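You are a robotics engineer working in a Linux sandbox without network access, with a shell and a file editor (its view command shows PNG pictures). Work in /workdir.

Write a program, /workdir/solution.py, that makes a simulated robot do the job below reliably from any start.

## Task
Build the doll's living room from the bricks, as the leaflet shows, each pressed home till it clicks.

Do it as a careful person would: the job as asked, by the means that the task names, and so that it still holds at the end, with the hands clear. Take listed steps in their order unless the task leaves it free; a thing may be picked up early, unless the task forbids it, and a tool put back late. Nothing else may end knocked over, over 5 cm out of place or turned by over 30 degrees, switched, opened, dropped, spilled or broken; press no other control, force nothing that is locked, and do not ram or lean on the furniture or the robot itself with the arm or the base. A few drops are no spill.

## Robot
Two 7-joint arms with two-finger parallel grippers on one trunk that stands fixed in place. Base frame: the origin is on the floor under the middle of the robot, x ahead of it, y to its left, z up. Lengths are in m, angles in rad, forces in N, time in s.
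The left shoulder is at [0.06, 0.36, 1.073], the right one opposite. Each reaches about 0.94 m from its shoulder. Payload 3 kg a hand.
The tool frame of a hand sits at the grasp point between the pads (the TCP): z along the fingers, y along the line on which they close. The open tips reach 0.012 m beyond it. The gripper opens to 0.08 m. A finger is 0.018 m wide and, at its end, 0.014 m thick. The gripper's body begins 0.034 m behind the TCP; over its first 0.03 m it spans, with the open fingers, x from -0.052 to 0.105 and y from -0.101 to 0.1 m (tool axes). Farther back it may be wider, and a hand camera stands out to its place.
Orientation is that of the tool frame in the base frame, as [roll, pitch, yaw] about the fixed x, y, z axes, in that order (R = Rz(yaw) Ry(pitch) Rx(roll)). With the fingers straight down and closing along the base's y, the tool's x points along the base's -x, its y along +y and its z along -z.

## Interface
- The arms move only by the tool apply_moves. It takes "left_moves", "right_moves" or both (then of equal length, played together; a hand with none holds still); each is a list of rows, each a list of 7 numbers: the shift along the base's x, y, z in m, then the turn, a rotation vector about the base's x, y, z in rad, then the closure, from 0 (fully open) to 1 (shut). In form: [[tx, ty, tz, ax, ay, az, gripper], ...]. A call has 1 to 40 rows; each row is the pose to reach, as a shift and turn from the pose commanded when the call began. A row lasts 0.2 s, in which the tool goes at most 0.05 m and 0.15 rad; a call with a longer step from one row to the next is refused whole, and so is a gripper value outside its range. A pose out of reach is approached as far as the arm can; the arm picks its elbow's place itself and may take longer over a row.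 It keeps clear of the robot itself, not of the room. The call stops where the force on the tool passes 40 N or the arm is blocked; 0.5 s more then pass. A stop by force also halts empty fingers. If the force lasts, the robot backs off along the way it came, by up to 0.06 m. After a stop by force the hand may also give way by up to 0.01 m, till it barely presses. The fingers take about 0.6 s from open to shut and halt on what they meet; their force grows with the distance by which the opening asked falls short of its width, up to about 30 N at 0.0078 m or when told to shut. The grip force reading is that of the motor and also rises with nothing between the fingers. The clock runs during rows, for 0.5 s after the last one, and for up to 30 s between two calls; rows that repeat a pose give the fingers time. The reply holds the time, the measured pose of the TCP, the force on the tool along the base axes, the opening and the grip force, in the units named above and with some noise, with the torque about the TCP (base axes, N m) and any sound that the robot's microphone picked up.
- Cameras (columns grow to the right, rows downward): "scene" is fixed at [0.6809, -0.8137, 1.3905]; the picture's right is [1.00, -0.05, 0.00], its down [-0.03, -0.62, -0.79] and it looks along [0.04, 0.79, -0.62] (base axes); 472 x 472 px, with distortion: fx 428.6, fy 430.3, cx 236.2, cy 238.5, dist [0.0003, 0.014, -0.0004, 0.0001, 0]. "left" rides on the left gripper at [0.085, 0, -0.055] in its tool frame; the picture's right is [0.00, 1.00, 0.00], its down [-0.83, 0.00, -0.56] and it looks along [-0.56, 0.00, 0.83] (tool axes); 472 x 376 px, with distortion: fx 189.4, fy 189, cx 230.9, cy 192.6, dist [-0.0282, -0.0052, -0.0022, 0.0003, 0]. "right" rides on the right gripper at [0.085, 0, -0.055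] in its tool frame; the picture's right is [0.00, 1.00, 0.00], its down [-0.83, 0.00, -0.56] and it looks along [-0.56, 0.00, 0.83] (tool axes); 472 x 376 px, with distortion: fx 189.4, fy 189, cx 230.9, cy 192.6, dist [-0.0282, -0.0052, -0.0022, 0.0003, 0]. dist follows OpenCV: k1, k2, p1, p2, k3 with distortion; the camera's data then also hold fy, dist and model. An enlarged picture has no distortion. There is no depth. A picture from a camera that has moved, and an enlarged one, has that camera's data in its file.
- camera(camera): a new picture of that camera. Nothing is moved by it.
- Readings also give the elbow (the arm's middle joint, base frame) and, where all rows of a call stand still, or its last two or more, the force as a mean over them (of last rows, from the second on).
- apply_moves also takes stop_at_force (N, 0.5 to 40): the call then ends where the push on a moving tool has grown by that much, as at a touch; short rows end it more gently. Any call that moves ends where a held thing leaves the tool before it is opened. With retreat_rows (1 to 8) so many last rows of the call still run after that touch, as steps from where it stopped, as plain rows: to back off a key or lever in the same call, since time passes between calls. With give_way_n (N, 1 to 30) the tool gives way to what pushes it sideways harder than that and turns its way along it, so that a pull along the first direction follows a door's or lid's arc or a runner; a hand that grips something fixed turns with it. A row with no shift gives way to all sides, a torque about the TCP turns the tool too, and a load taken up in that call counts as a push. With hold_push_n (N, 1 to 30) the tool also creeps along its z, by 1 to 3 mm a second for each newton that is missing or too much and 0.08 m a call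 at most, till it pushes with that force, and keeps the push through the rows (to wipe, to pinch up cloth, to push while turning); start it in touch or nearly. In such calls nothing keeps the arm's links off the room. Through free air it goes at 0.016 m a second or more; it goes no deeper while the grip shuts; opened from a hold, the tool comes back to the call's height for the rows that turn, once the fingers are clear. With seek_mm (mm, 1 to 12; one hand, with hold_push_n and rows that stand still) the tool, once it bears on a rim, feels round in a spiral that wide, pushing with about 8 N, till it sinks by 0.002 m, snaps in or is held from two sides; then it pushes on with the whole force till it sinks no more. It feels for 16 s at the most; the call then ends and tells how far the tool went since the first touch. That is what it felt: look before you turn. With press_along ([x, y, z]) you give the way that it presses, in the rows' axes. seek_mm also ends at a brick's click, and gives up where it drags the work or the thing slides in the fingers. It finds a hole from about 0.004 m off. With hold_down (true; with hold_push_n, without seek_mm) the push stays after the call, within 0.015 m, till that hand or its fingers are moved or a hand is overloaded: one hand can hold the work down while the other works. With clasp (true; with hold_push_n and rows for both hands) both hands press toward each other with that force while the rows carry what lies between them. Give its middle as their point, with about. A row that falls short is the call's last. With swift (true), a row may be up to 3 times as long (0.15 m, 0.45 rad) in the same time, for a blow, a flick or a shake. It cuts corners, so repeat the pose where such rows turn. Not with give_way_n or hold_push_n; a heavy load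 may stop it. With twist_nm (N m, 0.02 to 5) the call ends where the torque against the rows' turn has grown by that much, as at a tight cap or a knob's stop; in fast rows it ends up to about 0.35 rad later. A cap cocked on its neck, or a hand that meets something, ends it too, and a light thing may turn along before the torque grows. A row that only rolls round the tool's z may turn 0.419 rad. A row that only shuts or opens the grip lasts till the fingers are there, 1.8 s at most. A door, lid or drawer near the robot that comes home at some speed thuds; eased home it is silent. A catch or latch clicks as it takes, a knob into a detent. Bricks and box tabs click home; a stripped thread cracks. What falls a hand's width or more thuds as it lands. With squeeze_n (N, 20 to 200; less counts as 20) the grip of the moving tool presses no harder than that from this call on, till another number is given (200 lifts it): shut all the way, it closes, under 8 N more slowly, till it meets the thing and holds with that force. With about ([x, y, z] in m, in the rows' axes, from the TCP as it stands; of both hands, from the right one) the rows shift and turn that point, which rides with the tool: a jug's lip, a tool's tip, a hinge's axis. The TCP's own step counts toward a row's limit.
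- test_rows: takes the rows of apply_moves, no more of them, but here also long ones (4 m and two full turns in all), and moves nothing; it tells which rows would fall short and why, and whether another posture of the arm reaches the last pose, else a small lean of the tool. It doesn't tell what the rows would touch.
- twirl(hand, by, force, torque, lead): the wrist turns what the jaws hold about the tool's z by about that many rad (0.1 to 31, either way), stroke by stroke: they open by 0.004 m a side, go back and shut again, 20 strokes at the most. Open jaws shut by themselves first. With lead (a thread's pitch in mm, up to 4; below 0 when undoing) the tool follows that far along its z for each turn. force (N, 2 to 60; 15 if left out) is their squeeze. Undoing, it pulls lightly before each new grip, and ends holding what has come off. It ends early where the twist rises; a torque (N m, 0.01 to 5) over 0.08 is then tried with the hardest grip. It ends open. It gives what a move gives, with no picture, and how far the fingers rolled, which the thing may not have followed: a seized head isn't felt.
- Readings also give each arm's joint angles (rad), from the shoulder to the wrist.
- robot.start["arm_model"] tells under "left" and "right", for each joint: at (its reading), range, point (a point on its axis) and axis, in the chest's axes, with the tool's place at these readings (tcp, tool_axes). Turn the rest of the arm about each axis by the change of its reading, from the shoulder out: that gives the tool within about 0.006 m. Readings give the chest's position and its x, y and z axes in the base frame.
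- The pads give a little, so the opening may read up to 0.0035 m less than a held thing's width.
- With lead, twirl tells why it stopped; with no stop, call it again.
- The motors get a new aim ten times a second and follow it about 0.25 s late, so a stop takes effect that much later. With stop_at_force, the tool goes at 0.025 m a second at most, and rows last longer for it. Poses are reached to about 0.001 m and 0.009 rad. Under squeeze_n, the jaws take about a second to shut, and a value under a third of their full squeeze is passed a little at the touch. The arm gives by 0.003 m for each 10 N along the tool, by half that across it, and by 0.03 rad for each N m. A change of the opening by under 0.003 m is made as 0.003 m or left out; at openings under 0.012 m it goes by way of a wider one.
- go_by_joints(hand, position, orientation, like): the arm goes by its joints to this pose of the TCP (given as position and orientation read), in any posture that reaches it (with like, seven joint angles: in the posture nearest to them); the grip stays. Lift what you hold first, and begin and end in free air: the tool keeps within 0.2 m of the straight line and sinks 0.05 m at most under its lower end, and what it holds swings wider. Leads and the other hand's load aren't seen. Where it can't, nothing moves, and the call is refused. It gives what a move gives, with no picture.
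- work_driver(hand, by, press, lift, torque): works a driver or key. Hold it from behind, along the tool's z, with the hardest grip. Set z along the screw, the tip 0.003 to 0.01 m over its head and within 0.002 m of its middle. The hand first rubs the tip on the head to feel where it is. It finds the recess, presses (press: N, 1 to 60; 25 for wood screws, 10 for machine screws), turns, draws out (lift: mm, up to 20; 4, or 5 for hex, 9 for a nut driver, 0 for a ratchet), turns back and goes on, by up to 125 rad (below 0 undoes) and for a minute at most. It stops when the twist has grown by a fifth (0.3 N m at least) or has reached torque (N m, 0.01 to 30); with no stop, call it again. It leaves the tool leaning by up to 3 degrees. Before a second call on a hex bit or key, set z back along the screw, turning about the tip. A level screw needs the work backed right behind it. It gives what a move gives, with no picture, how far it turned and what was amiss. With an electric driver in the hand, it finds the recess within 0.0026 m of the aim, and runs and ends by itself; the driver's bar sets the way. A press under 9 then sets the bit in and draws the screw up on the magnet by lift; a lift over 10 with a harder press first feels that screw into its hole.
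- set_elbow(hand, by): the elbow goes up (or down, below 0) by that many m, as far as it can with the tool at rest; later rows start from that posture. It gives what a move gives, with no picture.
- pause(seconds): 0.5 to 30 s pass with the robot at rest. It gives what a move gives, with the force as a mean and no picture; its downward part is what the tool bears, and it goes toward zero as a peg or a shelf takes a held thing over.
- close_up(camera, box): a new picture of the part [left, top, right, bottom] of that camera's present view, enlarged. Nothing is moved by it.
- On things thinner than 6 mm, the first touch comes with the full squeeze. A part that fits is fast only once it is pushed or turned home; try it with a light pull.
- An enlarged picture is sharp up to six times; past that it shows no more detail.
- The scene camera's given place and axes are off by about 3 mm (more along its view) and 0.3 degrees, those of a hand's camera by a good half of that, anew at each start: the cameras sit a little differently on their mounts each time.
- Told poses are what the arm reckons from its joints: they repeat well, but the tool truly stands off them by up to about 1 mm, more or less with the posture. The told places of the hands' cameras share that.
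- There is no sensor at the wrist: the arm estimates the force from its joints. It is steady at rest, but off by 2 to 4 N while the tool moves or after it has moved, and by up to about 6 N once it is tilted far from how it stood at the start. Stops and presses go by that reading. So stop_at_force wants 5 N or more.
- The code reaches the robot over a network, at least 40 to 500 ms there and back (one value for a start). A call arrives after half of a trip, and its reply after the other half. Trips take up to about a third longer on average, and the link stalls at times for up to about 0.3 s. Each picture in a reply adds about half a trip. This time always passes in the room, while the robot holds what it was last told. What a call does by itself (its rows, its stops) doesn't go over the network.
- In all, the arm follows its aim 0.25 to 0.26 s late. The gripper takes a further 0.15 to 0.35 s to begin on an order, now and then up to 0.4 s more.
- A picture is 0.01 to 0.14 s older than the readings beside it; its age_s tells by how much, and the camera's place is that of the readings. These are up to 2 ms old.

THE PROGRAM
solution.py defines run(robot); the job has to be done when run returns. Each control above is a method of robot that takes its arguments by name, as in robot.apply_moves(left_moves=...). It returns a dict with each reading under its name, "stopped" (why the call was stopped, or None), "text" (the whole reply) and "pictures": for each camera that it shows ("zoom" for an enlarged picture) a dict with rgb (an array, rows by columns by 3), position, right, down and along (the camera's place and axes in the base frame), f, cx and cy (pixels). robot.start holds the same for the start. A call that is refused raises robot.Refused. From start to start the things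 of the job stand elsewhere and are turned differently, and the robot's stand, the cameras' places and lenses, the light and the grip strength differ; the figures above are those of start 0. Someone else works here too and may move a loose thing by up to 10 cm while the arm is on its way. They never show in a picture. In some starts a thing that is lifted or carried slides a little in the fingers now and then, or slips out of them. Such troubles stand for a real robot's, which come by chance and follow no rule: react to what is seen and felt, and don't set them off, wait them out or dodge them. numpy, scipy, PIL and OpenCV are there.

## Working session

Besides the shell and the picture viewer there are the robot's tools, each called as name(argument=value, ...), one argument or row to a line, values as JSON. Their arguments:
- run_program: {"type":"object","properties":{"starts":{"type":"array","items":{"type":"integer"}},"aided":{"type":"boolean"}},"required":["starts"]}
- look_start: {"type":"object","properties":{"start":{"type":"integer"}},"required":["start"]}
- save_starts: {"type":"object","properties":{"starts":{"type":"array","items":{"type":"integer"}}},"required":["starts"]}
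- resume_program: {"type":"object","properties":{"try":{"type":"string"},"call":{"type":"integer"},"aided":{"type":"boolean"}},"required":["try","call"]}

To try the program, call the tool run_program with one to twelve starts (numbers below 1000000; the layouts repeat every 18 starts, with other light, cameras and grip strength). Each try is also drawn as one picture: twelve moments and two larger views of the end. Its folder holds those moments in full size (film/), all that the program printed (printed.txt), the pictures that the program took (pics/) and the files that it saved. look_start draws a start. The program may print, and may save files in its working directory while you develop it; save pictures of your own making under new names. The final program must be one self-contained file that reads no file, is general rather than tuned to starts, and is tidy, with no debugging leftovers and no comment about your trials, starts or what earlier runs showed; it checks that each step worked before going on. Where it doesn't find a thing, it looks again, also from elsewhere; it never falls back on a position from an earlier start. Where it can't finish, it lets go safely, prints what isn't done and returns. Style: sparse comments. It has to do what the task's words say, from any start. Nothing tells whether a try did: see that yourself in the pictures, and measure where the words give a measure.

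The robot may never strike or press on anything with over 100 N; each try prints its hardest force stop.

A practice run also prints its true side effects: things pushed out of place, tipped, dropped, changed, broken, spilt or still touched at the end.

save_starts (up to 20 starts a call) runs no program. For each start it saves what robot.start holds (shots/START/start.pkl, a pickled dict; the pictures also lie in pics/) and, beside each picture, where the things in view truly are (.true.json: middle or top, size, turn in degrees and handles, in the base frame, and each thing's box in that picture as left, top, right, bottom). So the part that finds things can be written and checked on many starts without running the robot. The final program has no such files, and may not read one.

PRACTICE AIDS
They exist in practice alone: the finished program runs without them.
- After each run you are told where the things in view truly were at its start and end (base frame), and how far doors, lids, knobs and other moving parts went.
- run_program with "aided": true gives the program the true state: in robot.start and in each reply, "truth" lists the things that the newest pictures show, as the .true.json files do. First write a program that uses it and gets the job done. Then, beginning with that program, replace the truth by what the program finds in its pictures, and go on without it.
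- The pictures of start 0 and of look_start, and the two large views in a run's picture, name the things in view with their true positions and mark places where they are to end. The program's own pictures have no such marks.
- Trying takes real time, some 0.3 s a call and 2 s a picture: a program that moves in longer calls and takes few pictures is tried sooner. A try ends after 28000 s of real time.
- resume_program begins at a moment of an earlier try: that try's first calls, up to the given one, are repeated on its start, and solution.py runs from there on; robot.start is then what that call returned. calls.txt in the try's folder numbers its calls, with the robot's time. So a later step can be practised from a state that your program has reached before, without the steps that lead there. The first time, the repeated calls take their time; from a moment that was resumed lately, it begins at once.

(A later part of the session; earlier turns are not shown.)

```bash
cd /workdir && cat src/20_vision.py
```

```text
class View:
    """A picture with its camera; fix is the measured error of the camera's mount."""

    def __init__(self, picture, fix=np.eye(4)):
        self.rgb = np.ascontiguousarray(picture["rgb"], np.uint8)
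        self.size = np.array(self.rgb.shape[1::-1])
        axes = np.array([picture["right"], picture["down"], picture["along"]], float).T
        self.told = pose(picture["position"], Rotation.from_matrix(axes).as_rotvec())
        self.frame = self.told @ fix
        self.eye = self.frame[:3, 3]
        self.focal = np.array([picture["f"], picture.get("fy") or picture["f"]], float)
        self.centre = np.array([picture["cx"], picture["cy"]], float)
        self.dist = np.zeros(5) if picture.get("dist") is None else np.array(picture["dist"], float)
        self.smooth = cv2.GaussianBlur(self.rgb.astype(np.float32), (0, 0), 0.7)
        light = cv2.GaussianBlur(self.smooth, (0, 0), 8) + 30
        self.gx = cv2.Scharr(self.smooth, cv2.CV_32F, 1, 0) / (32 * light)
        self.gy = cv2.Scharr(self.smooth, cv2.CV_32F, 0, 1) / (32 * light)
        self.grain = float(np.median(np.linalg.norm(self.gx, axis=2))) + 0.002

    def project(self, points):
        c = (np.asarray(points, float) - self.eye) @ self.frame[:3, :3]
        depth = np.maximum(c[..., 2], 1e-3)
        x, y = c[..., 0] / depth, c[..., 1] / depth
        if self.dist.any():
            k1, k2, p1, p2, k3 = self.dist
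            r = np.minimum(x * x + y * y, 3.2)
            s = 1 + r * (k1 + r * (k2 + r * k3))
            x, y = x * s + 2 * p1 * x * y + p2 * (r + 2 * x * x), y * s + p1 * (r + 2 * y * y) + 2 * p2 * x * y
        return np.stack([x, y], -1) * self.focal + self.centre

    def inside(self, uv, margin=3):
        return ((uv >= margin) & (uv < self.size - 1 - margin)).all(-1)

    def pixel_size(self, point):
        return (np.asarray(point) - self.eye) @ self.frame[:3, 2] / self.focal[0]


def sample(image, uv):
    uv = np.asarray(uv, np.float32)
    return cv2.remap(image, uv[..., 0], uv[..., 1], cv2.INTER_LINEAR, borderMode=cv2.BORDER_REPLICATE)


def edge_rows(kind, eye, step):
    """Rows of point, tangent and weight along the edges of a piece that show from eye, in its own frame."""
    rows = []

    def line(a, b, weight):
        n = max(int(np.linalg.norm(b - a) / step), 2)
        s = (np.arange(n) + 0.5)[:, None] / n
        rows.append(np.column_stack([a + s * (b - a), np.tile((b - a) / np.linalg.norm(b - a), (n, 1)),
                                     np.full(n, weight)]))

    def ring(centre, radius, z, near, far):
        u = circle(max(int(2 * np.pi * radius / step), 10))
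        facing = u @ (eye[:2] - centre) > radius
        rows.append(np.column_stack([at_height(centre + radius * u, z), -u[:, 1], u[:, 0], 0 * u[:, 0],
                                     np.where(facing, near, far)]))

    def flanks(centre, radius, z0, z1, weight):
        d = eye[:2] - centre
        if np.linalg.norm(d) > 3 * radius:
            for side in (-1, 1):
                a = np.arctan2(d[1], d[0]) + side * np.arccos(radius / np.linalg.norm(d))
                p = centre + radius * np.array([np.cos(a), np.sin(a)])
                line(np.append(p, z0), np.append(p, z1), weight)

    h = kind.height
    if kind.round:
        radius = half_size(kind)[0]
        ring(np.zeros(2), radius, h, 0.6, 1)
        ring(np.zeros(2), radius, 0, 1, 0)
        flanks(np.zeros(2), radius, 0, h, 1)
    else:
        corners = outline(kind)
        sides = np.roll(corners, -1, 0) - corners
        facing = sides[:, 1] * (eye[0] - corners[:, 0]) - sides[:, 0] * (eye[1] - corners[:, 1]) > 0
        for i, a in enumerate(corners):
            b = a + sides[i]
            line(np.append(a, h), np.append(b, h), 0.6 if facing[i] else 1)
            if facing[i]:
                line(np.append(a, 0), np.append(b, 0), 1)
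            if facing[i] != facing[i - 1]:
                line(np.append(a, 0), np.append(a, h), 1)
    for centre in stud_centres(kind):
        ring(centre, HOLE_R, h + STUD_H, 1, 1)
        ring(centre, STUD_R, h + STUD_H, 0, 0.5)
    rows = np.vstack(rows)
    return rows[rows[:, 6] > 0]


class Edges:
    """The visible edges of a rigid group of pieces, given as (kind, frame within the group), at pose T."""

    def __init__(self, view, parts, T, cover=()):
        self.view = view
        step = max(5 * view.pixel_size(T[:3, 3]), 0.001)
        points, tangents, weights, owners, solids = [], [], [], [], list(cover)
        for i, (kind, frame) in enumerate(parts):
            rows = edge_rows(kind, carry(inverse(T @ frame), view.eye), step)
            points.append(carry(frame, rows[:, :3]))
            tangents.append(rows[:, 3:6] @ frame[:3, :3].T)
            weights.append(rows[:, 6])
            owners.append(np.full(len(rows), i))
            solids += solids_of(kind, T @ frame)
        points = np.vstack(points)
        world = carry(T, points)
        keep = view.inside(view.project(world), 6)
        keep[keep] = ~hidden(world[keep], view.eye, solids)
        self.points, self.tangents = points[keep], np.vstack(tangents)[keep]
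        self.weights, self.owners = np.concatenate(weights)[keep], np.concatenate(owners)[keep]

    def in_picture(self, T):
        uv = self.view.project(carry(T, self.points))
        along = self.view.project(carry(T, self.points + 1e-4 * self.tangents)) - uv
        along /= np.linalg.norm(along, axis=1, keepdims=True) + 1e-12
        return uv, along[:, ::-1] * [1, -1]

    def offsets(self, T, reach):
        """For each point, how far along its normal the picture's edge lies, and how plain that edge is."""
        uv, normal = self.in_picture(T)
        s = np.arange(-np.ceil(2 * reach) - 2, np.ceil(2 * reach) + 3) / 2
        across, lengthwise = 0, 0
        for slide in (-1.5, 0, 1.5):
            at = (uv + slide * normal[:, ::-1] * [1, -1])[:, None] + s[None, :, None] * normal[:, None]
            gx, gy = sample(self.view.gx, at), sample(self.view.gy, at)
            across = across + (gx * normal[:, 0, None, None] + gy * normal[:, 1, None, None]) / 3
            lengthwise = lengthwise + (gy * normal[:, 0, None, None] - gx * normal[:, 1, None, None]) / 3
        g, other = np.linalg.norm(across, axis=2), np.linalg.norm(lengthwise, axis=2)
        mid = g[:, 1:-1]
        peak = (mid >= g[:, :-2]) & (mid > g[:, 2:]) & (mid > 1.5 * other[:, 1:-1])
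        best = np.argmax(peak * mid * np.exp(-0.5 * (s[1:-1] / (0.6 * reach)) ** 2), 1) + 1
        i = np.arange(len(uv))
        before, top, after = g[i, best - 1], g[i, best], g[i, best + 1]
        offset = s[best] + 0.25 * np.clip((after - before) / np.maximum(2 * top - before - after, 1e-9), -1, 1)
        plain = np.clip((top / self.view.grain - 1.2) / 2.5, 0, 1) * peak[i, best - 1] * self.view.inside(uv)
        return uv, normal, offset, plain

    def agreement(self, T):
        _, _, offset, plain = self.offsets(T, 2)
        return self.weights * plain * (np.abs(offset) < 1.3)

    def score(self, T):
        if len(self.points) < 20:
            return 0.0
        return self.agreement(T).sum() / self.weights.sum()

    def search(self, T, moves):
        """The best of the poses T @ move, each also shifted over a grid; moves is (turns, shifts)."""
        view = self.view
        turns, shifts = moves
        if not hasattr(view, "ridges"):
            view.ridges = ridge_maps(view)
        pick = np.linspace(0, len(self.points) - 1, min(len(self.points), 700)).astype(int)
        best = (-1, T)
        for turn in turns:
            turned = T @ turn
            _, normal = self.in_picture(turned)
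            way = np.round(np.arctan2(normal[pick, 1], normal[pick, 0]) * 8 / np.pi).astype(int) % 8
            uv = view.project(carry(turned, self.points[pick])[None] + (shifts @ T[:3, :3].T)[:, None])
            uv = np.clip(np.round(uv).astype(int), 0, view.size - 1)
            total = view.ridges[way[None], uv[..., 1], uv[..., 0]] @ self.weights[pick]
            if total.max() > best[0]:
                best = (total.max(), shifted(turned, T[:3, :3] @ shifts[total.argmax()]))
        return best[1]

    def refine(self, T, prior, sigma, reaches=(3, 2.5, 2, 1.5, 1.5)):
        """Least squares on the edges; sigma holds how far (x, y, z, roll, pitch, yaw) may stray from prior."""
        stiffness = 1 / np.asarray(sigma, float) ** 2
        for reach in reaches:
            uv, normal, offset, plain = self.offsets(T, reach)
            J = np.column_stack([
                ((self.view.project(carry(T @ pose(d[:3], d[3:]), self.points)) - uv) * normal).sum(1) / 1e-5
                for d in 1e-5 * np.eye(6)])
            away = inverse(prior) @ T
            away = np.append(away[:3, 3], turn_of(away))
            d = np.zeros(6)
            for _ in range(4):
                w = self.weights * plain / (1 + ((offset - J @ d) / (0.4 * reach)) ** 2) ** 2 * 0.5
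                d = np.linalg.solve(J.T @ (w[:, None] * J) + np.diag(stiffness), J.T @ (w * offset) - stiffness * away)
            T = T @ pose(d[:3], d[3:])
        return T


def ridge_maps(view):
    """For eight directions, how near each pixel is to an edge that faces that way."""
    maps = []
    for a in np.arange(8) * np.pi / 8:
        across = np.linalg.norm(view.gx * np.cos(a) + view.gy * np.sin(a), axis=2)
        along = np.linalg.norm(view.gy * np.cos(a) - view.gx * np.sin(a), axis=2)
        edge = np.maximum(across - 0.7 * along - view.grain, 0).astype(np.float32)
        edge = edge / (edge + 4 * view.grain)
        edge = cv2.GaussianBlur(edge, (0, 0), 1.0) - 0.5 * cv2.GaussianBlur(edge, (0, 0), 5)
        edge[[0, -1]] = edge[:, [0, -1]] = 0
        maps.append(edge)
    return np.array(maps)


def spread(limit, step):
    n = int(np.ceil(limit / step))
    return np.arange(-n, n + 1) * limit / max(n, 1)


def grid(limits, step):
    return np.array(list(itertools.product(*(spread(limit, step) for limit in limits))))


def fit(view, parts, guess, sigma, shift=(0, 0, 0), yaw=0.0, pitch=0.0, cover=()):
    """Pose of the parts near guess and the share of their edges found; shift, yaw and pitch bound the search."""
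    edges = Edges(view, parts, guess, cover)
    if len(edges.points) < 20:
        return guess, 0.0
    step = 2 * view.pixel_size(guess[:3, 3])
    swing = step / np.sqrt((edges.points ** 2).sum(1).mean())
    turns = [pose(turn=(0, p, y)) for p in spread(pitch, swing) for y in spread(yaw, swing)]
    T = edges.search(guess, (turns, grid(shift, step)))
    for _ in range(2):
        edges = Edges(view, parts, T, cover)
        if len(edges.points) < 20:
            return guess, 0.0
        T = edges.refine(T, guess, sigma)
    return T, edges.score(T)


def solve_mount(cameras, sightings, top):
    """Error of a hand camera's mount, from the plate as seen (in the camera's frame) from several told poses.

    top is the height of the plate's underside as the fingers felt it.
    """
    first = cameras[0] @ sightings[0]

    def misfit(q):
        fix, plate = pose(q[:3], q[3:6]), first @ pose(q[6:9], q[9:])
        errors = [inverse(plate) @ camera @ fix @ seen for camera, seen in zip(cameras, sightings)]
        return np.concatenate([q[:3] / 0.003, q[3:6] / 0.004, [(plate[2, 3] - top) / 5e-5], plate[2, :2] / 0.002]
                              + [np.append(e[:3, 3] / 2e-4, turn_of(e) / 0.001) for e in errors])

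    found = least_squares(misfit, np.zeros(12), x_scale=0.001)
    return pose(found.x[:3], found.x[3:6]), float(np.abs(found.fun[9:]).max())
```

```bash
cd /workdir && cat src/30_colour.py
```

```text
COLOURS = ("unseen", "other", "mat", "grey", "white", "beige", "red", "blue", "brown", "orange", "green", "pink")
CODE = {name: i for i, name in enumerate(COLOURS)}
MAT_RGB = np.array([0.83, 1.0, 0.82], np.float32)
CELL = 0.001

# A loose piece; rest turns its own frame into the way it lies, and T is level, on the mat under its middle.
Piece = namedtuple("Piece", "kind T rest")
UPRIGHT = np.eye(4)


def mat_colour(view):
    pixels = view.smooth[::2, ::2].reshape(-1, 3) + 1
    red, blue = pixels[:, 0] / pixels[:, 1], pixels[:, 2] / pixels[:, 1]
    green = (red > 0.62) & (red < 0.945) & (blue > 0.55) & (blue < 0.91) & (pixels[:, 1] > 25)
    return np.median(pixels[green], 0) if green.mean() > 0.02 else None


def colour_map(view, balance):
    """The colour of each pixel by name; balance is how this camera shows the mat."""
    hue, sat, val = cv2.split(cv2.cvtColor((view.smooth + 1) / balance * MAT_RGB, cv2.COLOR_RGB2HSV))
    hue = (hue + 70) % 360 - 70
    mat = (hue > 80) & (hue < 150) & (sat > 0.115)
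    val /= np.median(val[mat]) if mat.mean() > 0.02 else np.median(val)
    warm = (hue > 11.5) & (hue < 58)
    rules = (
        ("green", (hue > 117) & (hue < 165) & (sat > 0.41)),
        ("mat", mat),
        ("blue", (hue > 195) & (hue < 255) & (sat > 0.25)),
        ("pink", (hue < -13) & (sat > 0.17)),
        ("red", (hue <= 11.5) & (sat > 0.22)),
        ("brown", warm & (hue < 31.5) & (sat > 0.24) & (val < 1.15)),
        ("orange", warm & (sat > 0.56)),
        ("beige", warm & (sat > 0.2)),
        ("grey", (sat < 0.2) & (val > 0.35)),
    )
    return np.select([hit for _, hit in rules], [CODE[name] for name, _ in rules], CODE["other"]).astype(np.uint8), val


def paint(canvas, corners, value):
    cv2.fillConvexPoly(canvas, cv2.convexHull(np.round(corners * 16).astype(np.int32)), value, shift=4)


def solid_corners(solid):
    return carry(solid.frame, np.array(list(itertools.product((-1, 1), (-1, 1), (0, 1)))) * [*solid.half, solid.height])


def back_to_front(parts, T, eye):
    return sorted(parts, key=lambda p: (round(p[1][2, 3], 3), -np.linalg.norm((T @ p[1])[:2, 3] - eye[:2])))


def seen_colours(view, balance, cover):
    colours, light = colour_map(view, balance)
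    for solid in cover:
        paint(colours, view.project(solid_corners(solid)), CODE["unseen"])
    return colours, light


def colour_misfit(view, colours, parts, T):
    """Share of the model's outline that the picture's colours contradict; it tells a fit that is a stud off."""
    expected = np.zeros_like(colours)
    for kind, frame in back_to_front(parts, T, view.eye):
        paint(expected, view.project(carry(T @ frame, hull_points(kind))), CODE[kind.colour])
    rim = np.ones((5, 5), np.uint8)
    within, around = cv2.erode(expected, rim) > 0, cv2.dilate(expected, rim) > 0
    wrong = (within & (colours == CODE["mat"])) | (~around & (colours == CODE["beige"]))
    wrong = cv2.morphologyEx(wrong.astype(np.uint8), cv2.MORPH_OPEN, rim) > 0
    near = ndimage.distance_transform_edt(~around) < 1.2 * PITCH / view.pixel_size(T[:3, 3])
    return (wrong & near).sum() / max((within & (colours != CODE["unseen"])).sum(), 1)


class Plan:
    """A picture's colours laid onto the plane of the mat, in cells of a millimetre."""

    def __init__(self, view, colours, light, floor, mat=None):
        self.eye, self.floor = view.eye, floor
        ahead = view.frame[:3, :3] @ [*((view.size * [0.5, 0.4] - view.centre) / view.focal), 1]
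        middle = self.eye + ahead * (floor - self.eye[2]) / ahead[2]
        span = min(0.4, 0.9 * view.size[0] * view.pixel_size(middle))
        self.origin = middle[:2] - span
        cells = np.moveaxis(np.indices((int(2 * span / CELL),) * 2), 0, -1)
        xy = self.origin + CELL * cells
        uv = view.project(np.concatenate([xy, np.full_like(xy[..., :1], floor)], -1)).astype(np.float32)
        self.colours = cv2.remap(colours, uv[..., 0], uv[..., 1], cv2.INTER_NEAREST)
        self.colours[~view.inside(uv, 1)] = CODE["unseen"]
        self.light = sample(light, uv)
        self.blind = cv2.dilate((self.colours == CODE["unseen"]).astype(np.uint8), np.ones((3, 3)), borderValue=1) > 0
        self.mark_white(self.mat_outline() if mat is None else mat)

    def cells(self, xy):
        return ((np.asarray(xy) - self.origin) / CELL)[..., ::-1]

    def cast(self, points):
        return self.cells((self.eye + (points - self.eye) * (self.floor - self.eye[2]) / (points[:, 2:] - self.eye[2]))[:, :2])

    def mat_outline(self):
        mask = cv2.morphologyEx((self.colours == CODE["mat"]).astype(np.uint8), cv2.MORPH_OPEN, np.ones((7, 7)))
        contours = cv2.findContours(mask, cv2.RETR_EXTERNAL, cv2.CHAIN_APPROX_SIMPLE)[0]
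        if not contours:
            return np.zeros((0, 2))
        return self.origin + CELL * cv2.convexHull(max(contours, key=cv2.contourArea))[:, 0, ::-1]

    def mark_white(self, mat):
        """Grey is a white piece on the mat; off it, only where it is brighter than the table around."""
        on_mat = np.zeros_like(self.colours)
        if len(mat):
            paint(on_mat, self.cells(mat), 1)
        on_mat = cv2.erode(on_mat, np.ones((9, 9))) > 0
        light = np.clip(self.light * 100, 0, 255).astype(np.uint8)
        bright = light > 1.2 * cv2.medianBlur(light, 81)
        self.colours[(self.colours == CODE["grey"]) & (on_mat | bright)] = CODE["white"]

    def sees(self, xy, margin):
        col, row = np.round(self.cells(xy)).astype(int)
        m = int(margin / CELL)
        return min(row, col) >= m and max(row, col) < len(self.blind) - m and \
            not self.blind[row - m:row + m + 1, col - m:col + m + 1].any()

    def erase(self, parts, T):
        gone = np.zeros_like(self.colours)
        for kind, frame in parts:
            paint(gone, self.cast(carry(T @ frame, hull_points(kind))), 1)
        self.colours[(cv2.dilate(gone, np.ones((7, 7))) > 0) & ~self.blind] = CODE["other"]

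    def blobs(self, colour, least):
        mask = (self.colours == CODE[colour]).astype(np.uint8)
        mask = cv2.morphologyEx(cv2.morphologyEx(mask, cv2.MORPH_CLOSE, np.ones((3, 3))), cv2.MORPH_OPEN, np.ones((5, 5)))
        marks, count = ndimage.label(mask)
        for i, box in enumerate(ndimage.find_objects(marks), 1):
            if (marks[box] == i).sum() * CELL ** 2 > least:
                blob = np.zeros(mask.shape, bool)
                blob[box] = ndimage.binary_fill_holes(marks[box] == i)
                yield blob

    def template(self, parts, T, radius):
        """The parts at T as they would show, in a square that has T's place in its middle."""
        canvas = np.zeros((2 * radius + 1,) * 2, np.uint8)
        casts = [(kind, self.cast(carry(T @ frame, hull_points(kind)))) for kind, frame in back_to_front(parts, T, self.eye)]
        middle = np.round(np.mean([c.mean(0) for _, c in casts[:1]], 0))
        for kind, corners in casts:
            paint(canvas, corners - middle + radius, CODE[kind.colour])
        return canvas, middle

    def match(self, blob, kind, rest):
        """Best level pose of one piece within a blob, the cells of the blob it covers, and its own size in cells."""
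        rows, cols = np.nonzero(blob)
        radius = int(np.linalg.norm(half_size(kind)) / CELL) + 30
        corner = np.array([cols.min(), rows.min()])
        patch = np.pad(blob[rows.min():rows.max() + 1, cols.min():cols.max() + 1], radius).astype(np.float32)
        height = carry(rest, hull_points(kind))[:, 2].max() / 2
        ground = np.append(self.origin + CELL * np.array([rows.mean(), cols.mean()]), self.floor)
        place = ground + (self.eye - ground) * [1, 1, 0] * height / (self.eye[2] - self.floor)
        period = 180 if kind.nx != kind.ny else 1 if kind.round else 90
        best = (-np.inf,)
        for yaw in np.radians(np.arange(0, period if rest is UPRIGHT else 360, 5)):
            canvas, middle = self.template([(kind, rest)], level(place, yaw), radius)
            _, shared, _, at = cv2.minMaxLoc(cv2.matchTemplate(patch, (canvas > 0).astype(np.float32), cv2.TM_CCORR))
            size = (canvas > 0).sum()
            if 2 * shared - size > best[0]:
                shift = CELL * (corner + at - middle)[::-1] * (1 - height / (self.eye[2] - self.floor))
                best = (2 * shared - size, level(place + [*shift, 0], yaw), shared, size)
        return best[1:]

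    def pieces(self, kinds=LOOSE_KINDS):
        found = []
        for colour in dict.fromkeys(kind.colour for kind in kinds):
            for blob in self.blobs(colour, 3.5e-4):
                if not (blob & self.blind).any() and blob.sum() * CELL ** 2 < 0.012:
                    found += self.explain(blob, [kind for kind in LOOSE_KINDS if kind.colour == colour])
        return found

    def explain(self, blob, kinds):
        """The pieces that make up one blob; those that touch are taken out of it one by one."""
        found = []
        while blob.sum() * CELL ** 2 > 3.5e-4 and len(found) < 5:
            tries = [(kind, UPRIGHT, *self.match(blob, kind, UPRIGHT)) for kind in kinds]
            kind, rest, T, shared, size = max(tries, key=lambda t: 2 * t[3] - t[4])
            if shared < 0.6 * size:
                break
            found.append(Piece(kind, T, rest))
            taken = np.zeros(blob.shape, np.uint8)
            paint(taken, self.cast(carry(T @ rest, hull_points(kind))), 1)
            blob = cv2.morphologyEx((blob & (taken == 0)).astype(np.uint8), cv2.MORPH_OPEN, np.ones((7, 7))) > 0
        return found

    def bare_plate(self):
        """Pose of the empty plate, its height taken from how large it shows."""
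        for blob in sorted(self.blobs("beige", 0.012), key=np.sum, reverse=True):
            (col, row), (a, b), angle = cv2.minAreaRect(np.argwhere(blob)[:, ::-1].astype(np.float32))
            if (blob & self.blind).any() or blob.sum() < 0.85 * a * b or abs(max(a, b) / min(a, b) - 1.5) > 0.15:
                continue
            scale = np.sqrt(4 * np.prod(half_size(BASE) + 0.001) / (a * b)) / CELL
            top = self.eye + scale * (np.append(self.origin + CELL * np.array([row, col]), self.floor) - self.eye)
            return level(top - [0, 0, FLAT], wrap(-np.radians(angle + 90 * (a < b)), np.pi))
        return None

    def model(self, parts):
        """Pose of the plate with what is built on it, and the share of it that the colours bear out."""
        coarse = self.colours[::2, ::2]
        beige = ndimage.uniform_filter((coarse == CODE["beige"]).astype(np.float32), 40)
        spot = np.array(np.unravel_index(beige.argmax(), beige.shape))
        place = np.append(self.origin + 2 * CELL * spot, self.floor)
        patch = np.pad(coarse, 120)[spot[0]:spot[0] + 241, spot[1]:spot[1] + 241]
        best = (-np.inf, None)
        for yaw in np.radians(np.arange(-90, 90 if len(parts) == 1 else 270, 2.5)):
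            canvas, middle = self.template(parts, level(place, yaw), 150)
            canvas = canvas[::2, ::2]
            total = sum(cv2.matchTemplate((patch == code) - (patch == CODE["mat"]).astype(np.float32),
                                          (canvas == code).astype(np.float32), cv2.TM_CCORR)
                        for code in np.unique(canvas[canvas > 0]))
            _, shared, _, at = cv2.minMaxLoc(total / (canvas > 0).sum())
            if shared > best[0]:
                shift = CELL * (2 * (spot + np.array(at)[::-1] - 45) - middle[::-1])
                best = (shared, level(place + [*shift, 0], yaw))
        return best[1], best[0]
```

```bash
cd /workdir && cat exp_base.py solution.py | head -330; cat dbg.py lay.py t7.py build.sh
```

```text
import numpy as np, pickle, time
from scipy.spatial.transform import Rotation as Rot
DOWN=Rot.from_euler('xyz',[np.pi,0,np.pi])
def rz(a): return Rot.from_rotvec([0,0,np.radians(a)])
def ry(a): return Rot.from_rotvec([0,np.radians(a),0])
def rx(a): return Rot.from_rotvec([np.radians(a),0,0])
class X:
    def __init__(self,robot):
        self.r=robot; self.s=robot.start; self.g={'left':0,'right':0}; self.log=[]; self.quiet=False
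        self.cmd={h:(self.pos(h),self.rot(h)) for h in self.g}
    def pos(self,h): return np.array(self.s[h+'_position'])
    def rot(self,h): return Rot.from_euler('xyz',self.s[h+'_orientation'])
    def sync(self,h): self.cmd[h]=(self.pos(h),self.rot(h))
    def go(self,h,pos=None,R=None,g=None,step=0.04,hold=0,**kw):
        if g is not None: self.g[h]=g
        p0,R0=self.cmd[h]; pos=p0 if pos is None else np.array(pos,float); R=R0 if R is None else R
        d=pos-p0; w=(R*R0.inv()).as_rotvec()
        n=int(max(np.linalg.norm(d)/step,np.linalg.norm(w)/0.12))+1
        rows=[[float(v) for v in list(d*k/n)+list(w*k/n)+[self.g[h]]] for k in range(1,n+1)]
        self.s=self.r.apply_moves(**{h+'_moves':rows+rows[-1:]*hold},**kw)
        self.cmd[h]=(pos,R)
        self.show(h)
        if self.s['stopped']: self.sync(h)
        return self.s
    def show(self,h):
        s=self.s
        known=('time_s','left_','right_','chest','left joints','right joints')
        extra=[l for l in s['text'].split('\n') if not l.startswith(known)]
        print(s['time_s'],h,s[h+'_position'],'e',np.round((self.pos(h)-self.cmd[h][0])*1000,1),np.round((self.rot(h)*self.cmd[h][1].inv()).as_rotvec()*1000),'F',s[h+'_contact_force'],'o',s[h+'_opening'],s[h+'_grasp_force'],extra)
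    def keep(self,tag,h,r,**kw):
        p=list(r['pictures'].values())[0]
        self.log.append(dict(tag=tag,hand=h,pic=p,pos=self.pos(h),R=self.rot(h).as_matrix(),opening=self.s[h+'_opening'],keys=[k for k in r],**kw))
    def cam(self,tag,h,**kw): self.keep(tag,h,self.r.camera(camera=h),**kw)
    def zoom(self,tag,h,P,half,**kw):
        R=self.rot(h).as_matrix(); c=self.pos(h)+R@[0.085,0,-0.055]
        A=np.array([[0,1,0],[-0.829,0,-0.559],[-0.559,0,0.829]])@R.T
        q=A@(np.array(P)-c); u,v=189.4*q[0]/q[2]+231,189*q[1]/q[2]+192.6
        w=189.4*half/q[2]; hh=w*376/472
        self.keep(tag,h,self.r.close_up(camera=h,box=[int(max(u-w,0)),int(max(v-hh,0)),int(min(u+w,472)),int(min(v+hh,376))]),**kw)
    def save(self): pickle.dump(self.log,open('log.pkl','wb'))
import numpy as np, pickle, time
from scipy.spatial.transform import Rotation as Rot
DOWN=Rot.from_euler('xyz',[np.pi,0,np.pi])
def rz(a): return Rot.from_rotvec([0,0,np.radians(a)])
def ry(a): return Rot.from_rotvec([0,np.radians(a),0])
def rx(a): return Rot.from_rotvec([np.radians(a),0,0])
class X:
    def __init__(self,robot):
        self.r=robot; self.s=robot.start; self.g={'left':0,'right':0}; self.log=[]; self.quiet=False
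        self.cmd={h:(self.pos(h),self.rot(h)) for h in self.g}
    def pos(self,h): return np.array(self.s[h+'_position'])
    def rot(self,h): return Rot.from_euler('xyz',self.s[h+'_orientation'])
    def sync(self,h): self.cmd[h]=(self.pos(h),self.rot(h))
    def go(self,h,pos=None,R=None,g=None,step=0.04,hold=0,**kw):
        if g is not None: self.g[h]=g
        p0,R0=self.cmd[h]; pos=p0 if pos is None else np.array(pos,float); R=R0 if R is None else R
        d=pos-p0; w=(R*R0.inv()).as_rotvec()
        n=int(max(np.linalg.norm(d)/step,np.linalg.norm(w)/0.12))+1
        rows=[[float(v) for v in list(d*k/n)+list(w*k/n)+[self.g[h]]] for k in range(1,n+1)]
        self.s=self.r.apply_moves(**{h+'_moves':rows+rows[-1:]*hold},**kw)
        self.cmd[h]=(pos,R)
        self.show(h)
        if self.s['stopped']: self.sync(h)
        return self.s
    def show(self,h):
        s=self.s
        known=('time_s','left_','right_','chest','left joints','right joints')
        extra=[l for l in s['text'].split('\n') if not l.startswith(known)]
        print(s['time_s'],h,s[h+'_position'],'e',np.round((self.pos(h)-self.cmd[h][0])*1000,1),np.round((self.rot(h)*self.cmd[h][1].inv()).as_rotvec()*1000),'F',s[h+'_contact_force'],'o',s[h+'_opening'],s[h+'_grasp_force'],extra)
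    def keep(self,tag,h,r,**kw):
        p=list(r['pictures'].values())[0]
        self.log.append(dict(tag=tag,hand=h,pic=p,pos=self.pos(h),R=self.rot(h).as_matrix(),opening=self.s[h+'_opening'],keys=[k for k in r],**kw))
    def cam(self,tag,h,**kw): self.keep(tag,h,self.r.camera(camera=h),**kw)
    def zoom(self,tag,h,P,half,**kw):
        R=self.rot(h).as_matrix(); c=self.pos(h)+R@[0.085,0,-0.055]
        A=np.array([[0,1,0],[-0.829,0,-0.559],[-0.559,0,0.829]])@R.T
        q=A@(np.array(P)-c); u,v=189.4*q[0]/q[2]+231,189*q[1]/q[2]+192.6
        w=189.4*half/q[2]; hh=w*376/472
        self.keep(tag,h,self.r.close_up(camera=h,box=[int(max(u-w,0)),int(max(v-hh,0)),int(min(u+w,472)),int(min(v+hh,376))]),**kw)
    def save(self): pickle.dump(self.log,open('log.pkl','wb'))
def run(robot):
    x=X(robot); t0=time.time()
    b=[t for t in robot.start['truth'] if 'base' in t['name']][0]
    c=np.array(b['centre'][:2]+[0.746]); a=b['yaw']+90
    W=lambda u,v,z=0: c+rz(a).apply([u,v,z])
    for h,sg in (('left',1),('right',-1)):
        x.go(h,[0.72,sg*0.26,0.97],DOWN); x.cam('survey',h,plate=(c,a))
    x.go('right',[0.55,-0.42,1.0],DOWN)
    P={'left':[('red6',-0.005,0.287,0,0.048,0.007),('blue',-0.066,0.186,0,0.032,0.002),('red4',-0.075,0.264,-90,0.016,0.008),('green',0.0,0.213,0,0.032,0.007),('pink',0.06,0.228,0,0.032,0.002)],
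       'right':[('tile',0.002,-0.24,0,0.032,0.002),('orange',-0.058,-0.196,90,0.032,0.002),('white',-0.057,-0.292,90,0.032,0.007),('brown',0.004,-0.305,90,0.032,0.007)]}
    for h,sg in (('left',1),('right',-1)):
        for psi,du in ((0,-0.02),(-90*sg,-0.02),(-180*sg,-0.04),(-90*sg,-0.06)):
            x.go(h,W(du,sg*0.02,0.12),rz(psi+0.01*sg)*DOWN); x.zoom('plate',h,W(0,0,0.01),0.13,plate=(c,a))
        for name,u,v,psi,w,dz in P[h]:
            R=rz(psi+a)*DOWN
            x.go(h,W(u,v,0.07),R,g=1-(w+0.016)/0.08); x.zoom('pre',h,W(u,v,0.01),0.06,name=name,at=W(u,v),yaw=a+90)
            x.go(h,W(u,v,0.012+dz),R,hold=1,step=0.02)
            x.go(h,g=1,hold=4); z=x.pos(h)
            x.go(h,W(u,v,0.012+dz+0.035),R); x.zoom('held',h,x.pos(h)-[0,0,0.008],0.055,name=name,at=W(u,v),yaw=a+90,gripped=z)
            x.go(h,W(u,v,0.012+dz+0.005),R,step=0.02); x.go(h,W(u,v,0.012+dz+0.0008),R,step=0.002); x.go(h,g=1-(w+0.016)/0.08,hold=2)
            x.go(h,W(u,v,0.07),R)
        x.go(h,[0.55,sg*0.42,1.0],DOWN)
    x.save(); print("\n"*40,time.time()-t0)
import pickle,numpy as np,cv2,time
from lib import *
from showlog import grid as montage
def draw(view,parts,T,cover=(),k=2,im=None):
    e=Edges(view,parts,T,cover)
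    if im is None: im=cv2.resize(view.rgb,None,fx=k,fy=k,interpolation=cv2.INTER_CUBIC)
    if len(e.points)==0: return im
    ok=e.agreement(T)>0.2
    for p,o in zip(view.project(carry(T,e.points)),ok):
        cv2.circle(im,(int((p[0]+.5)*k*8-4),int((p[1]+.5)*k*8-4)),8,(0,255,255) if o else (255,0,255),-1,cv2.LINE_AA,3)
    return im
def six(T): return np.round(np.append(T[:3,3]*1000,np.degrees(turn_of(T))),2)
np.set_printoptions(suppress=True,linewidth=160)
RUNS=['007_start0','008_start5','008_start10','008_start29']
def logs(r): return pickle.load(open(f'/workdir/runs/{r}/log.pkl','rb'))
from dbg import *
import u
KN={'red two-by-three brick':SEAT,'blue two-by-two building tile':BLUE_TILE,'white two-by-two building tile':WHITE_TILE,'red one-by-four brick':BACK,'white two-by-two brick':LEG,'beige base plate':BASE}
def layout(i):
    T=u.truth(i); out=[]
    for t in T:
        k=KN[t['name']]; out.append((k,level(t['centre'][:2]+[0.7458],np.radians(t['yaw']+(0 if k is SEAT else 90)))))
    a,b=np.array(T[1]['centre']),np.array(T[4]['centre']); d=a-b
    P=level(out[0][1][:3,3],np.arctan2(d[1],d[0])-np.arctan2(726.5,173.5))
    for k,x,y,w in ((STEM,-0.002,0.217,-3),(FLOWER,0.057,0.233,5),(TOP,-0.059,-0.196,0),(LEG,-0.056,-0.288,0),(POT,0.003,-0.301,0)):
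        out.append((k,P@level((x,y,0),np.radians(w))))
    return out
from lay import *
from t4 import MOUNT,N
from t5 import finger_solids
FIX=pickle.load(open('fix.pkl','rb'))
PAL=np.array([(0,0,0),(60,60,90),(90,130,90),(150,150,150),(255,255,255),(210,190,120),(220,0,0),(0,60,255),(100,50,10),(255,150,0),(0,255,0),(255,120,200)],np.uint8)
def cover(v,o):
    tool=v.told@inverse(MOUNT)
    return finger_solids(tool,o)+[Solid(tool@pose((-0.01,0,-0.064)),np.array([0.04,0.1]),0.03,False)]
ims=[]
for r,i in zip(RUNS,(0,5,10,11)):
    lay=layout(i); bal={}
    for l in logs(r):
        v=View(l['pic'],FIX[r,l['hand']]); t=time.time()
        if l['tag']=='survey': bal[l['hand']]=mat_colour(v)
        if l['tag']=='held': continue
        col,li=seen_colours(v,bal[l['hand']],cover(v,l['opening'])); P=Plan(v,col,li,0.7458)
        if l['tag']=='survey':
            ims.append(PAL[P.colours][::-1,::-1][200:700]); F=P.pieces(); s=''
            for p in F:
                k,T=min(lay,key=lambda q:np.linalg.norm(q[1][:2,3]-p.T[:2,3]))
                s+=' %s%.0f/%.0f'%('' if k==p.kind else 'WRONG',np.linalg.norm(T[:2,3]-p.T[:2,3])*1000,np.degrees(wrap(yaw_of(T)-yaw_of(p.T),np.pi/2)))
            B=P.bare_plate(); M,sc=P.model([(BASE,np.eye(4))])
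            print(r,len(F),s,None if B is None else six(inverse(lay[0][1])@B),six(inverse(lay[0][1])@M),round(sc,2),round(time.time()-t,1))
        elif l['tag']=='plate' and r==RUNS[1]:
            B=P.bare_plate(); print('  ',None if B is None else six(inverse(lay[0][1])@B), np.round(mat_colour(v)/mat_colour(v)[1],2),np.round(bal[l['hand']]/bal[l['hand']][1],2))
        elif l['tag']=='pre':
            F=P.pieces([N[l['name']]]); F=[p for p in F if np.linalg.norm(p.T[:2,3]-l['at'][:2])<0.035]
            if len(F)!=1 or F[0].kind!=N[l['name']]: print('  BAD',r,l['name'],[p.kind.name for p in F])
montage(ims[:8],'v/a.png',4,0.55)
#!/bin/bash
cd /workdir; cat src/*.py > lib.py
```

```bash
cd /workdir && cat t4.py t5.py showlog.py u.py mont.py; ls runs runs/*| head -80; cat start0/pics/000_scene.json
```

```text
from dbg import *
N={'red6':SEAT,'blue':BLUE_TILE,'red4':BACK,'green':STEM,'pink':FLOWER,'tile':WHITE_TILE,'orange':TOP,'white':LEG,'brown':POT}
MOUNT=pose((0.085,0,-0.055)); a=np.radians(34); MOUNT[:3,:3]=np.array([[0,1,0],[-np.cos(a),0,-np.sin(a)],[-np.sin(a),0,np.cos(a)]]).T
FIX={}
if __name__=='__main__':
 for r in RUNS:
  for h in ('left','right'):
    L=[l for l in logs(r) if l['hand']==h]; C=[];S=[]
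    for l in L:
        if l['tag']!='plate': continue
        v=View(l['pic']); c,a=l['plate']
        T,s=fit(v,[(BASE,np.eye(4))],level(c,np.radians(a)),[.01,.01,.01,.02,.02,.05],(0.005,0.005,0.003),0.015)
        C.append(v.told); S.append(inverse(v.told)@T)
    fix,res=solve_mount(C,S,0.7458); FIX[r,h]=fix
    print(r,h,six(fix),round(res,1),six(solve_mount(C[:3],S[:3],0.7458)[0]-fix+np.eye(4)), six(C[0]@fix@S[0]))
    for l in L:
        if 'name' not in l or (l['name']=='red4' and r=='008_start29'): continue
        v=View(l['pic'],fix); name=l['name']
        G=level(l['at']-[0,0,0.0002],np.radians(l['yaw']-(0 if name=='red6' else 90)))
        if l['tag']=='held': G=shifted(G,l['pos']-l['gripped'])
        T,s=fit(v,[(N[name],np.eye(4))],G,[.01,.01,.005,.02,.02,.1],(0.006,0.006,0.001),0.15)
        tool=v.told@inverse(MOUNT)
        if l['tag']=='pre': pre=T; s0=s
        else:
            g=tool.copy(); g[:3,3]=l['gripped']
            F=pose(turn=(0,np.pi,0)); Z=level((0,0,0),-np.pi/2 if name=='red6' else 0)
            if r in RUNS[:2]: print('   ',name.ljust(6),'pre z %.2f'%(pre[2,3]*1000),np.round(pre[2,:2]*57,2),round(s0,2),'| expect',six(F@inverse(g)@pre@Z)[:3],'held',six(F@inverse(tool)@T@Z),round(s,2))
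 pickle.dump(FIX,open('fix.pkl','wb'))
from t4 import *
FIX=pickle.load(open('fix.pkl','rb'))
def finger_solids(tool,opening):
    out=[]
    for side in (-1,1):
        for y0,y1,z0,z1,hx in ((0.0003,0.014,-0.007,0.012,0.009),(0.008,0.022,-0.02,-0.005,0.01),(0.014,0.03,-0.04,-0.018,0.011)):
            out.append(Solid(tool@pose((0,side*(opening/2+(y0+y1)/2),z0)),np.array([hx,(y1-y0)/2]),z1-z0,False))
    return out
def drawsolid(v,im,s,k=2):
    c=np.array(list(itertools.product((-1,1),(-1,1),(0,1))))*[*s.half,s.height]
    uv=(v.project(carry(s.frame,c))+.5)*k
    for i in range(8):
        for j in range(i):
            if bin(i^j).count('1')==1: cv2.line(im,tuple(uv[i].astype(int).tolist()),tuple(uv[j].astype(int).tolist()),(255,255,0),1)
if __name__=='__main__':
  ims=[]
  for r,name in (('008_start5','pink'),('008_start5','blue'),('008_start10','red6'),('008_start29','brown')):
    for l in logs(r):
        if l.get('name')!=name or l['tag']!='held': continue
        v=View(l['pic'],FIX[r,l['hand']]); tool=v.told@inverse(MOUNT); cover=finger_solids(tool,l['opening'])
        G=shifted(level(l['at']-[0,0,0.0002],np.radians(l['yaw']-(0 if name=='red6' else 90))),l['pos']-l['gripped'])
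        T,s=fit(v,[(N[name],np.eye(4))],G,[.01,.01,.005,.02,.02,.1],(0.006,0.006,0.001),0.15,cover=cover)
        im=draw(v,[(N[name],np.eye(4))],T,cover)
        for s in cover: drawsolid(v,im,s)
        ims.append(im[100:650])
  montage(ims,'v/a.png',2)
import pickle,sys,numpy as np
from PIL import Image
def grid(ims,out,cols=4,scale=1):
    ims=[Image.fromarray(i) for i in ims]
    ims=[i.resize((int(i.width*scale),int(i.height*scale)),Image.LANCZOS) for i in ims]
    w=max(i.width for i in ims);h=max(i.height for i in ims)
    M=Image.new('RGB',(w*min(cols,len(ims)),h*((len(ims)+cols-1)//cols)))
    for k,i in enumerate(ims): M.paste(i,((k%cols)*w,(k//cols)*h))
    M.save(out)
import numpy as np, json, pickle, cv2
from PIL import Image
def load(path):
    d=json.load(open(path.replace('.png','.json')))
    for k in ('position','right','down','along','dist'):
        if k in d: d[k]=np.array(d[k],float)
    d['rgb']=np.array(Image.open(path).convert('RGB'))
    return d
def proj(p,P):
    R=np.array([p['right'],p['down'],p['along']]); c=(np.asarray(P,float)-p['position'])@R.T
    x,y=c[...,0]/c[...,2],c[...,1]/c[...,2]
    if 'dist' in p:
        k1,k2,p1,p2,k3=p['dist']; r=x*x+y*y; s=1+k1*r+k2*r*r+k3*r**3
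        x,y=x*s+2*p1*x*y+p2*(r+2*x*x),y*s+p1*(r+2*y*y)+2*p2*x*y
    return np.stack([p['f']*x+p['cx'],p.get('fy',p['f'])*y+p['cy']],-1)
def ortho(p,z,x0,x1,y0,y1,res):
    X,Y=np.meshgrid(np.arange(x1,x0,-res),np.arange(y1,y0,-res),indexing='ij')
    uv=proj(p,np.stack([X,Y,0*X+z],-1)).astype(np.float32)
    return cv2.remap(p['rgb'],uv[...,0],uv[...,1],cv2.INTER_LINEAR)
def truth(i):
    T={}
    for c in ['scene','left','right']:
        for t in json.load(open(f'/workdir/shots/{i}/pics/000_{c}.true.json'))['things']: T[(t['name'],tuple(t['centre']))]=t
    return list(T.values())
import sys
from PIL import Image
def mont(fs,out,cols=3,scale=1,rot=0):
    ims=[Image.open(f).convert('RGB') for f in fs]
    ims=[i.rotate(rot).resize((int(i.width*scale),int(i.height*scale)),Image.LANCZOS) for i in ims]
    w=max(i.width for i in ims);h=max(i.height for i in ims)
    M=Image.new('RGB',(w*min(cols,len(ims)),h*((len(ims)+cols-1)//cols)))
    for k,i in enumerate(ims): M.paste(i,((k%cols)*w,(k//cols)*h))
    M.save(out)
if __name__=='__main__':
    mont(sys.argv[5:],sys.argv[1],int(sys.argv[2]),float(sys.argv[3]),int(sys.argv[4]))
runs:
002_start1
003_start11
004_start11
005_start11
006_start11
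007_start0
008_start10
008_start29
008_start5

runs/002_start1:
pics

runs/003_start11:
calls.txt
film
film.png
pics
printed.txt
solution.py

runs/004_start11:
calls.txt
film
film.png
pics
printed.txt
solution.py

runs/005_start11:
calls.txt
film
film.png
pics
printed.txt
solution.py

runs/006_start11:
calls.txt
film
film.png
pics
printed.txt
solution.py

runs/007_start0:
calls.txt
film
film.png
log.pkl
pics
printed.txt
solution.py

runs/008_start10:
calls.txt
film
film.png
log.pkl
pics
printed.txt
solution.py

runs/008_start29:
calls.txt
film
film.png
log.pkl
pics
printed.txt
solution.py

runs/008_start5:
calls.txt
film
film.png
log.pkl
pics
printed.txt
{"position": [0.6809, -0.8137, 1.3905], "right": [0.999, -0.0451, 0.0], "down": [-0.0279, -0.6169, -0.7865], "along": [0.0355, 0.7857, -0.6176], "f": 428.6, "cx": 236.2, "cy": 238.5, "fy": 430.3, "dist": [0.0003, 0.014, -0.0004, 0.0001, 0], "model": "radial", "age_s": 0.031}
```

View /workdir/start0/pics/000_scene.png

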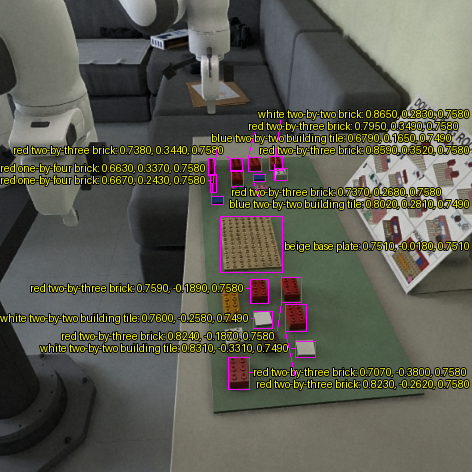

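View /workdir/start0/pics/000_left.png

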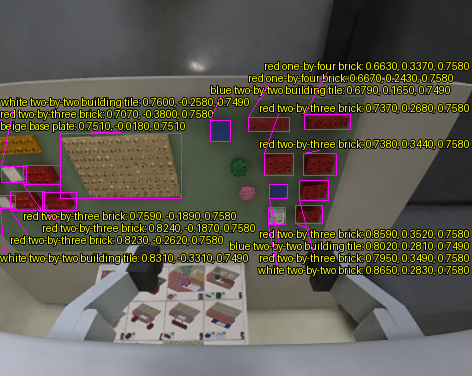

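```bash
cd /workdir && ls -la v runs/003_start11/pics runs/004_start11/pics runs/005_start11/pics runs/006_start11/pics | head -120; cat runs/003_start11/solution.py | tail -30
```

```text
runs/003_start11/pics:
total 1580
drwxr-xr-x 2 agent agent   4096 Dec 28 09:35 .
drwxr-xr-x 4 agent agent   4096 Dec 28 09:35 ..
-rw-r--r-- 1 agent agent    275 Jan  1  1970 000_left.json
-rw-r--r-- 1 agent agent 196294 Jan  1  1970 000_left.png
-rw-r--r-- 1 agent agent    275 Jan  1  1970 000_right.json
-rw-r--r-- 1 agent agent 267609 Jan  1  1970 000_right.png
-rw-r--r-- 1 agent agent    275 Jan  1  1970 000_scene.json
-rw-r--r-- 1 agent agent 329511 Jan  1  1970 000_scene.png
-rw-r--r-- 1 agent agent    275 Jan  1  1970 002_left.json
-rw-r--r-- 1 agent agent 201486 Jan  1  1970 002_left.png
-rw-r--r-- 1 agent agent    196 Jan  1  1970 003_zoom.json
-rw-r--r-- 1 agent agent 208647 Jan  1  1970 003_zoom.png
-rw-r--r-- 1 agent agent    198 Jan  1  1970 004_zoom.json
-rw-r--r-- 1 agent agent 370566 Jan  1  1970 004_zoom.png

runs/004_start11/pics:
total 3180
drwxr-xr-x 2 agent agent   4096 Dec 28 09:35 .
drwxr-xr-x 4 agent agent   4096 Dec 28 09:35 ..
-rw-r--r-- 1 agent agent    275 Jan  1  1970 000_left.json
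-rw-r--r-- 1 agent agent 196294 Jan  1  1970 000_left.png
-rw-r--r-- 1 agent agent    275 Jan  1  1970 000_right.json
-rw-r--r-- 1 agent agent 267609 Jan  1  1970 000_right.png
-rw-r--r-- 1 agent agent    275 Jan  1  1970 000_scene.json
-rw-r--r-- 1 agent agent 329511 Jan  1  1970 000_scene.png
-rw-r--r-- 1 agent agent    200 Jan  1  1970 001_zoom.json
-rw-r--r-- 1 agent agent 368466 Jan  1  1970 001_zoom.png
-rw-r--r-- 1 agent agent    200 Jan  1  1970 002_zoom.json
-rw-r--r-- 1 agent agent 374715 Jan  1  1970 002_zoom.png
-rw-r--r-- 1 agent agent    200 Jan  1  1970 003_zoom.json
-rw-r--r-- 1 agent agent 359238 Jan  1  1970 003_zoom.png
-rw-r--r-- 1 agent agent    200 Jan  1  1970 004_zoom.json
-rw-r--r-- 1 agent agent 370015 Jan  1  1970 004_zoom.png
-rw-r--r-- 1 agent agent    199 Jan  1  1970 005_zoom.json
-rw-r--r-- 1 agent agent 368067 Jan  1  1970 005_zoom.png
-rw-r--r-- 1 agent agent    200 Jan  1  1970 006_zoom.json
-rw-r--r-- 1 agent agent 359035 Jan  1  1970 006_zoom.png
-rw-r--r-- 1 agent agent    274 Jan  1  1970 008_left.json
-rw-r--r-- 1 agent agent 200119 Jan  1  1970 008_left.png

runs/005_start11/pics:
total 2500
drwxr-xr-x 2 agent agent   4096 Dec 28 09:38 .
drwxr-xr-x 4 agent agent   4096 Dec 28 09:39 ..
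-rw-r--r-- 1 agent agent    275 Jan  1  1970 000_left.json
-rw-r--r-- 1 agent agent 196294 Jan  1  1970 000_left.png
-rw-r--r-- 1 agent agent    275 Jan  1  1970 000_right.json
-rw-r--r-- 1 agent agent 267609 Jan  1  1970 000_right.png
-rw-r--r-- 1 agent agent    275 Jan  1  1970 000_scene.json
-rw-r--r-- 1 agent agent 329511 Jan  1  1970 000_scene.png
-rw-r--r-- 1 agent agent    280 Jan  1  1970 009_right.json
-rw-r--r-- 1 agent agent 275501 Jan  1  1970 009_right.png
-rw-r--r-- 1 agent agent    280 Jan  1  1970 011_right.json
-rw-r--r-- 1 agent agent 273840 Jan  1  1970 011_right.png
-rw-r--r-- 1 agent agent    279 Jan  1  1970 014_right.json
-rw-r--r-- 1 agent agent 276339 Jan  1  1970 014_right.png
-rw-r--r-- 1 agent agent    274 Jan  1  1970 015_left.json
-rw-r--r-- 1 agent agent 196501 Jan  1  1970 015_left.png
-rw-r--r-- 1 agent agent    280 Jan  1  1970 017_right.json
-rw-r--r-- 1 agent agent 275522 Jan  1  1970 017_right.png
-rw-r--r-- 1 agent agent    277 Jan  1  1970 018_left.json
-rw-r--r-- 1 agent agent 197110 Jan  1  1970 018_left.png
-rw-r--r-- 1 agent agent    275 Jan  1  1970 026_left.json
-rw-r--r-- 1 agent agent 204097 Jan  1  1970 026_left.png

runs/006_start11/pics:
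total 3208
drwxr-xr-x 2 agent agent   4096 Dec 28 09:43 .
drwxr-xr-x 4 agent agent   4096 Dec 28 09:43 ..
-rw-r--r-- 1 agent agent    275 Jan  1  1970 000_left.json
-rw-r--r-- 1 agent agent 196294 Jan  1  1970 000_left.png
-rw-r--r-- 1 agent agent    275 Jan  1  1970 000_right.json
-rw-r--r-- 1 agent agent 267609 Jan  1  1970 000_right.png
-rw-r--r-- 1 agent agent    275 Jan  1  1970 000_scene.json
-rw-r--r-- 1 agent agent 329511 Jan  1  1970 000_scene.png
-rw-r--r-- 1 agent agent    199 Jan  1  1970 002_zoom.json
-rw-r--r-- 1 agent agent 247832 Jan  1  1970 002_zoom.png
-rw-r--r-- 1 agent agent    198 Jan  1  1970 005_zoom.json
-rw-r--r-- 1 agent agent 250009 Jan  1  1970 005_zoom.png
-rw-r--r-- 1 agent agent    195 Jan  1  1970 007_zoom.json
-rw-r--r-- 1 agent agent 260662 Jan  1  1970 007_zoom.png
-rw-r--r-- 1 agent agent    197 Jan  1  1970 009_zoom.json
-rw-r--r-- 1 agent agent 262215 Jan  1  1970 009_zoom.png
-rw-r--r-- 1 agent agent    197 Jan  1  1970 013_zoom.json
-rw-r--r-- 1 agent agent 276318 Jan  1  1970 013_zoom.png
-rw-r--r-- 1 agent agent    198 Jan  1  1970 015_zoom.json
-rw-r--r-- 1 agent agent 279121 Jan  1  1970 015_zoom.png
-rw-r--r-- 1 agent agent    198 Jan  1  1970 036_zoom.json
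-rw-r--r-- 1 agent agent 280252 Jan  1  1970 036_zoom.png
-rw-r--r-- 1 agent agent    200 Jan  1  1970 040_zoom.json
-rw-r--r-- 1 agent agent 279920 Jan  1  1970 040_zoom.png
-rw-r--r-- 1 agent agent    277 Jan  1  1970 041_right.json
-rw-r--r-- 1 agent agent 269866 Jan  1  1970 041_right.png

v:
total 13096
drwxr-xr-x 2 agent agent    4096 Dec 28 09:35 .
drwxr-xr-x 8 agent agent    4096 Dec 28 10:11 ..
-rw-r--r-- 1 agent agent  215123 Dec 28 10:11 a.png
-rw-r--r-- 1 agent agent 1855287 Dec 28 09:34 left_0.png
-rw-r--r-- 1 agent agent 1941563 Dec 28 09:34 left_1.png
-rw-r--r-- 1 agent agent 1997562 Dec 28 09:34 right_0.png
-rw-r--r-- 1 agent agent 1885713 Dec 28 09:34 right_1.png
-rw-r--r-- 1 agent agent 2684104 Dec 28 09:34 scene_0.png
-rw-r--r-- 1 agent agent 2808158 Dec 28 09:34 scene_1.png
import numpy as np, pickle
from scipy.spatial.transform import Rotation as Rot
def run(robot):
    s=robot.start
    def go(hand,pos,R,g=0):
        nonlocal s
        p0=np.array(s[hand+'_position']);R0=Rot.from_euler('xyz',s[hand+'_orientation'])
        d=np.array(pos)-p0; w=(R*R0.inv()).as_rotvec()
        n=int(max(np.linalg.norm(d)/0.04,np.linalg.norm(w)/0.12))+1
        rows=[list(d*k/n)+list(w*k/n)+[g] for k in range(1,n+1)]
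        s=robot.apply_moves(**{hand+'_moves':rows})
        print(s['text']); print(s['pictures'].keys())
    down=Rot.from_euler('xyz',[np.pi,0,np.pi])
    go('left',[0.85,0.10,1.10],Rot.from_rotvec([0,-0.35,0])*down)
    r=robot.camera(camera='left'); print(r['text'])
    r=robot.close_up(camera='left',box=[100,60,300,260]); print(r['text'],{k:v for k,v in r['pictures']['zoom'].items() if k!='rgb'},r['pictures']['zoom']['rgb'].shape)
    r=robot.close_up(camera='scene',box=[120,0,330,150]); print(r['text'],{k:v for k,v in r['pictures']['zoom'].items() if k!='rgb'},r['pictures']['zoom']['rgb'].shape)
```

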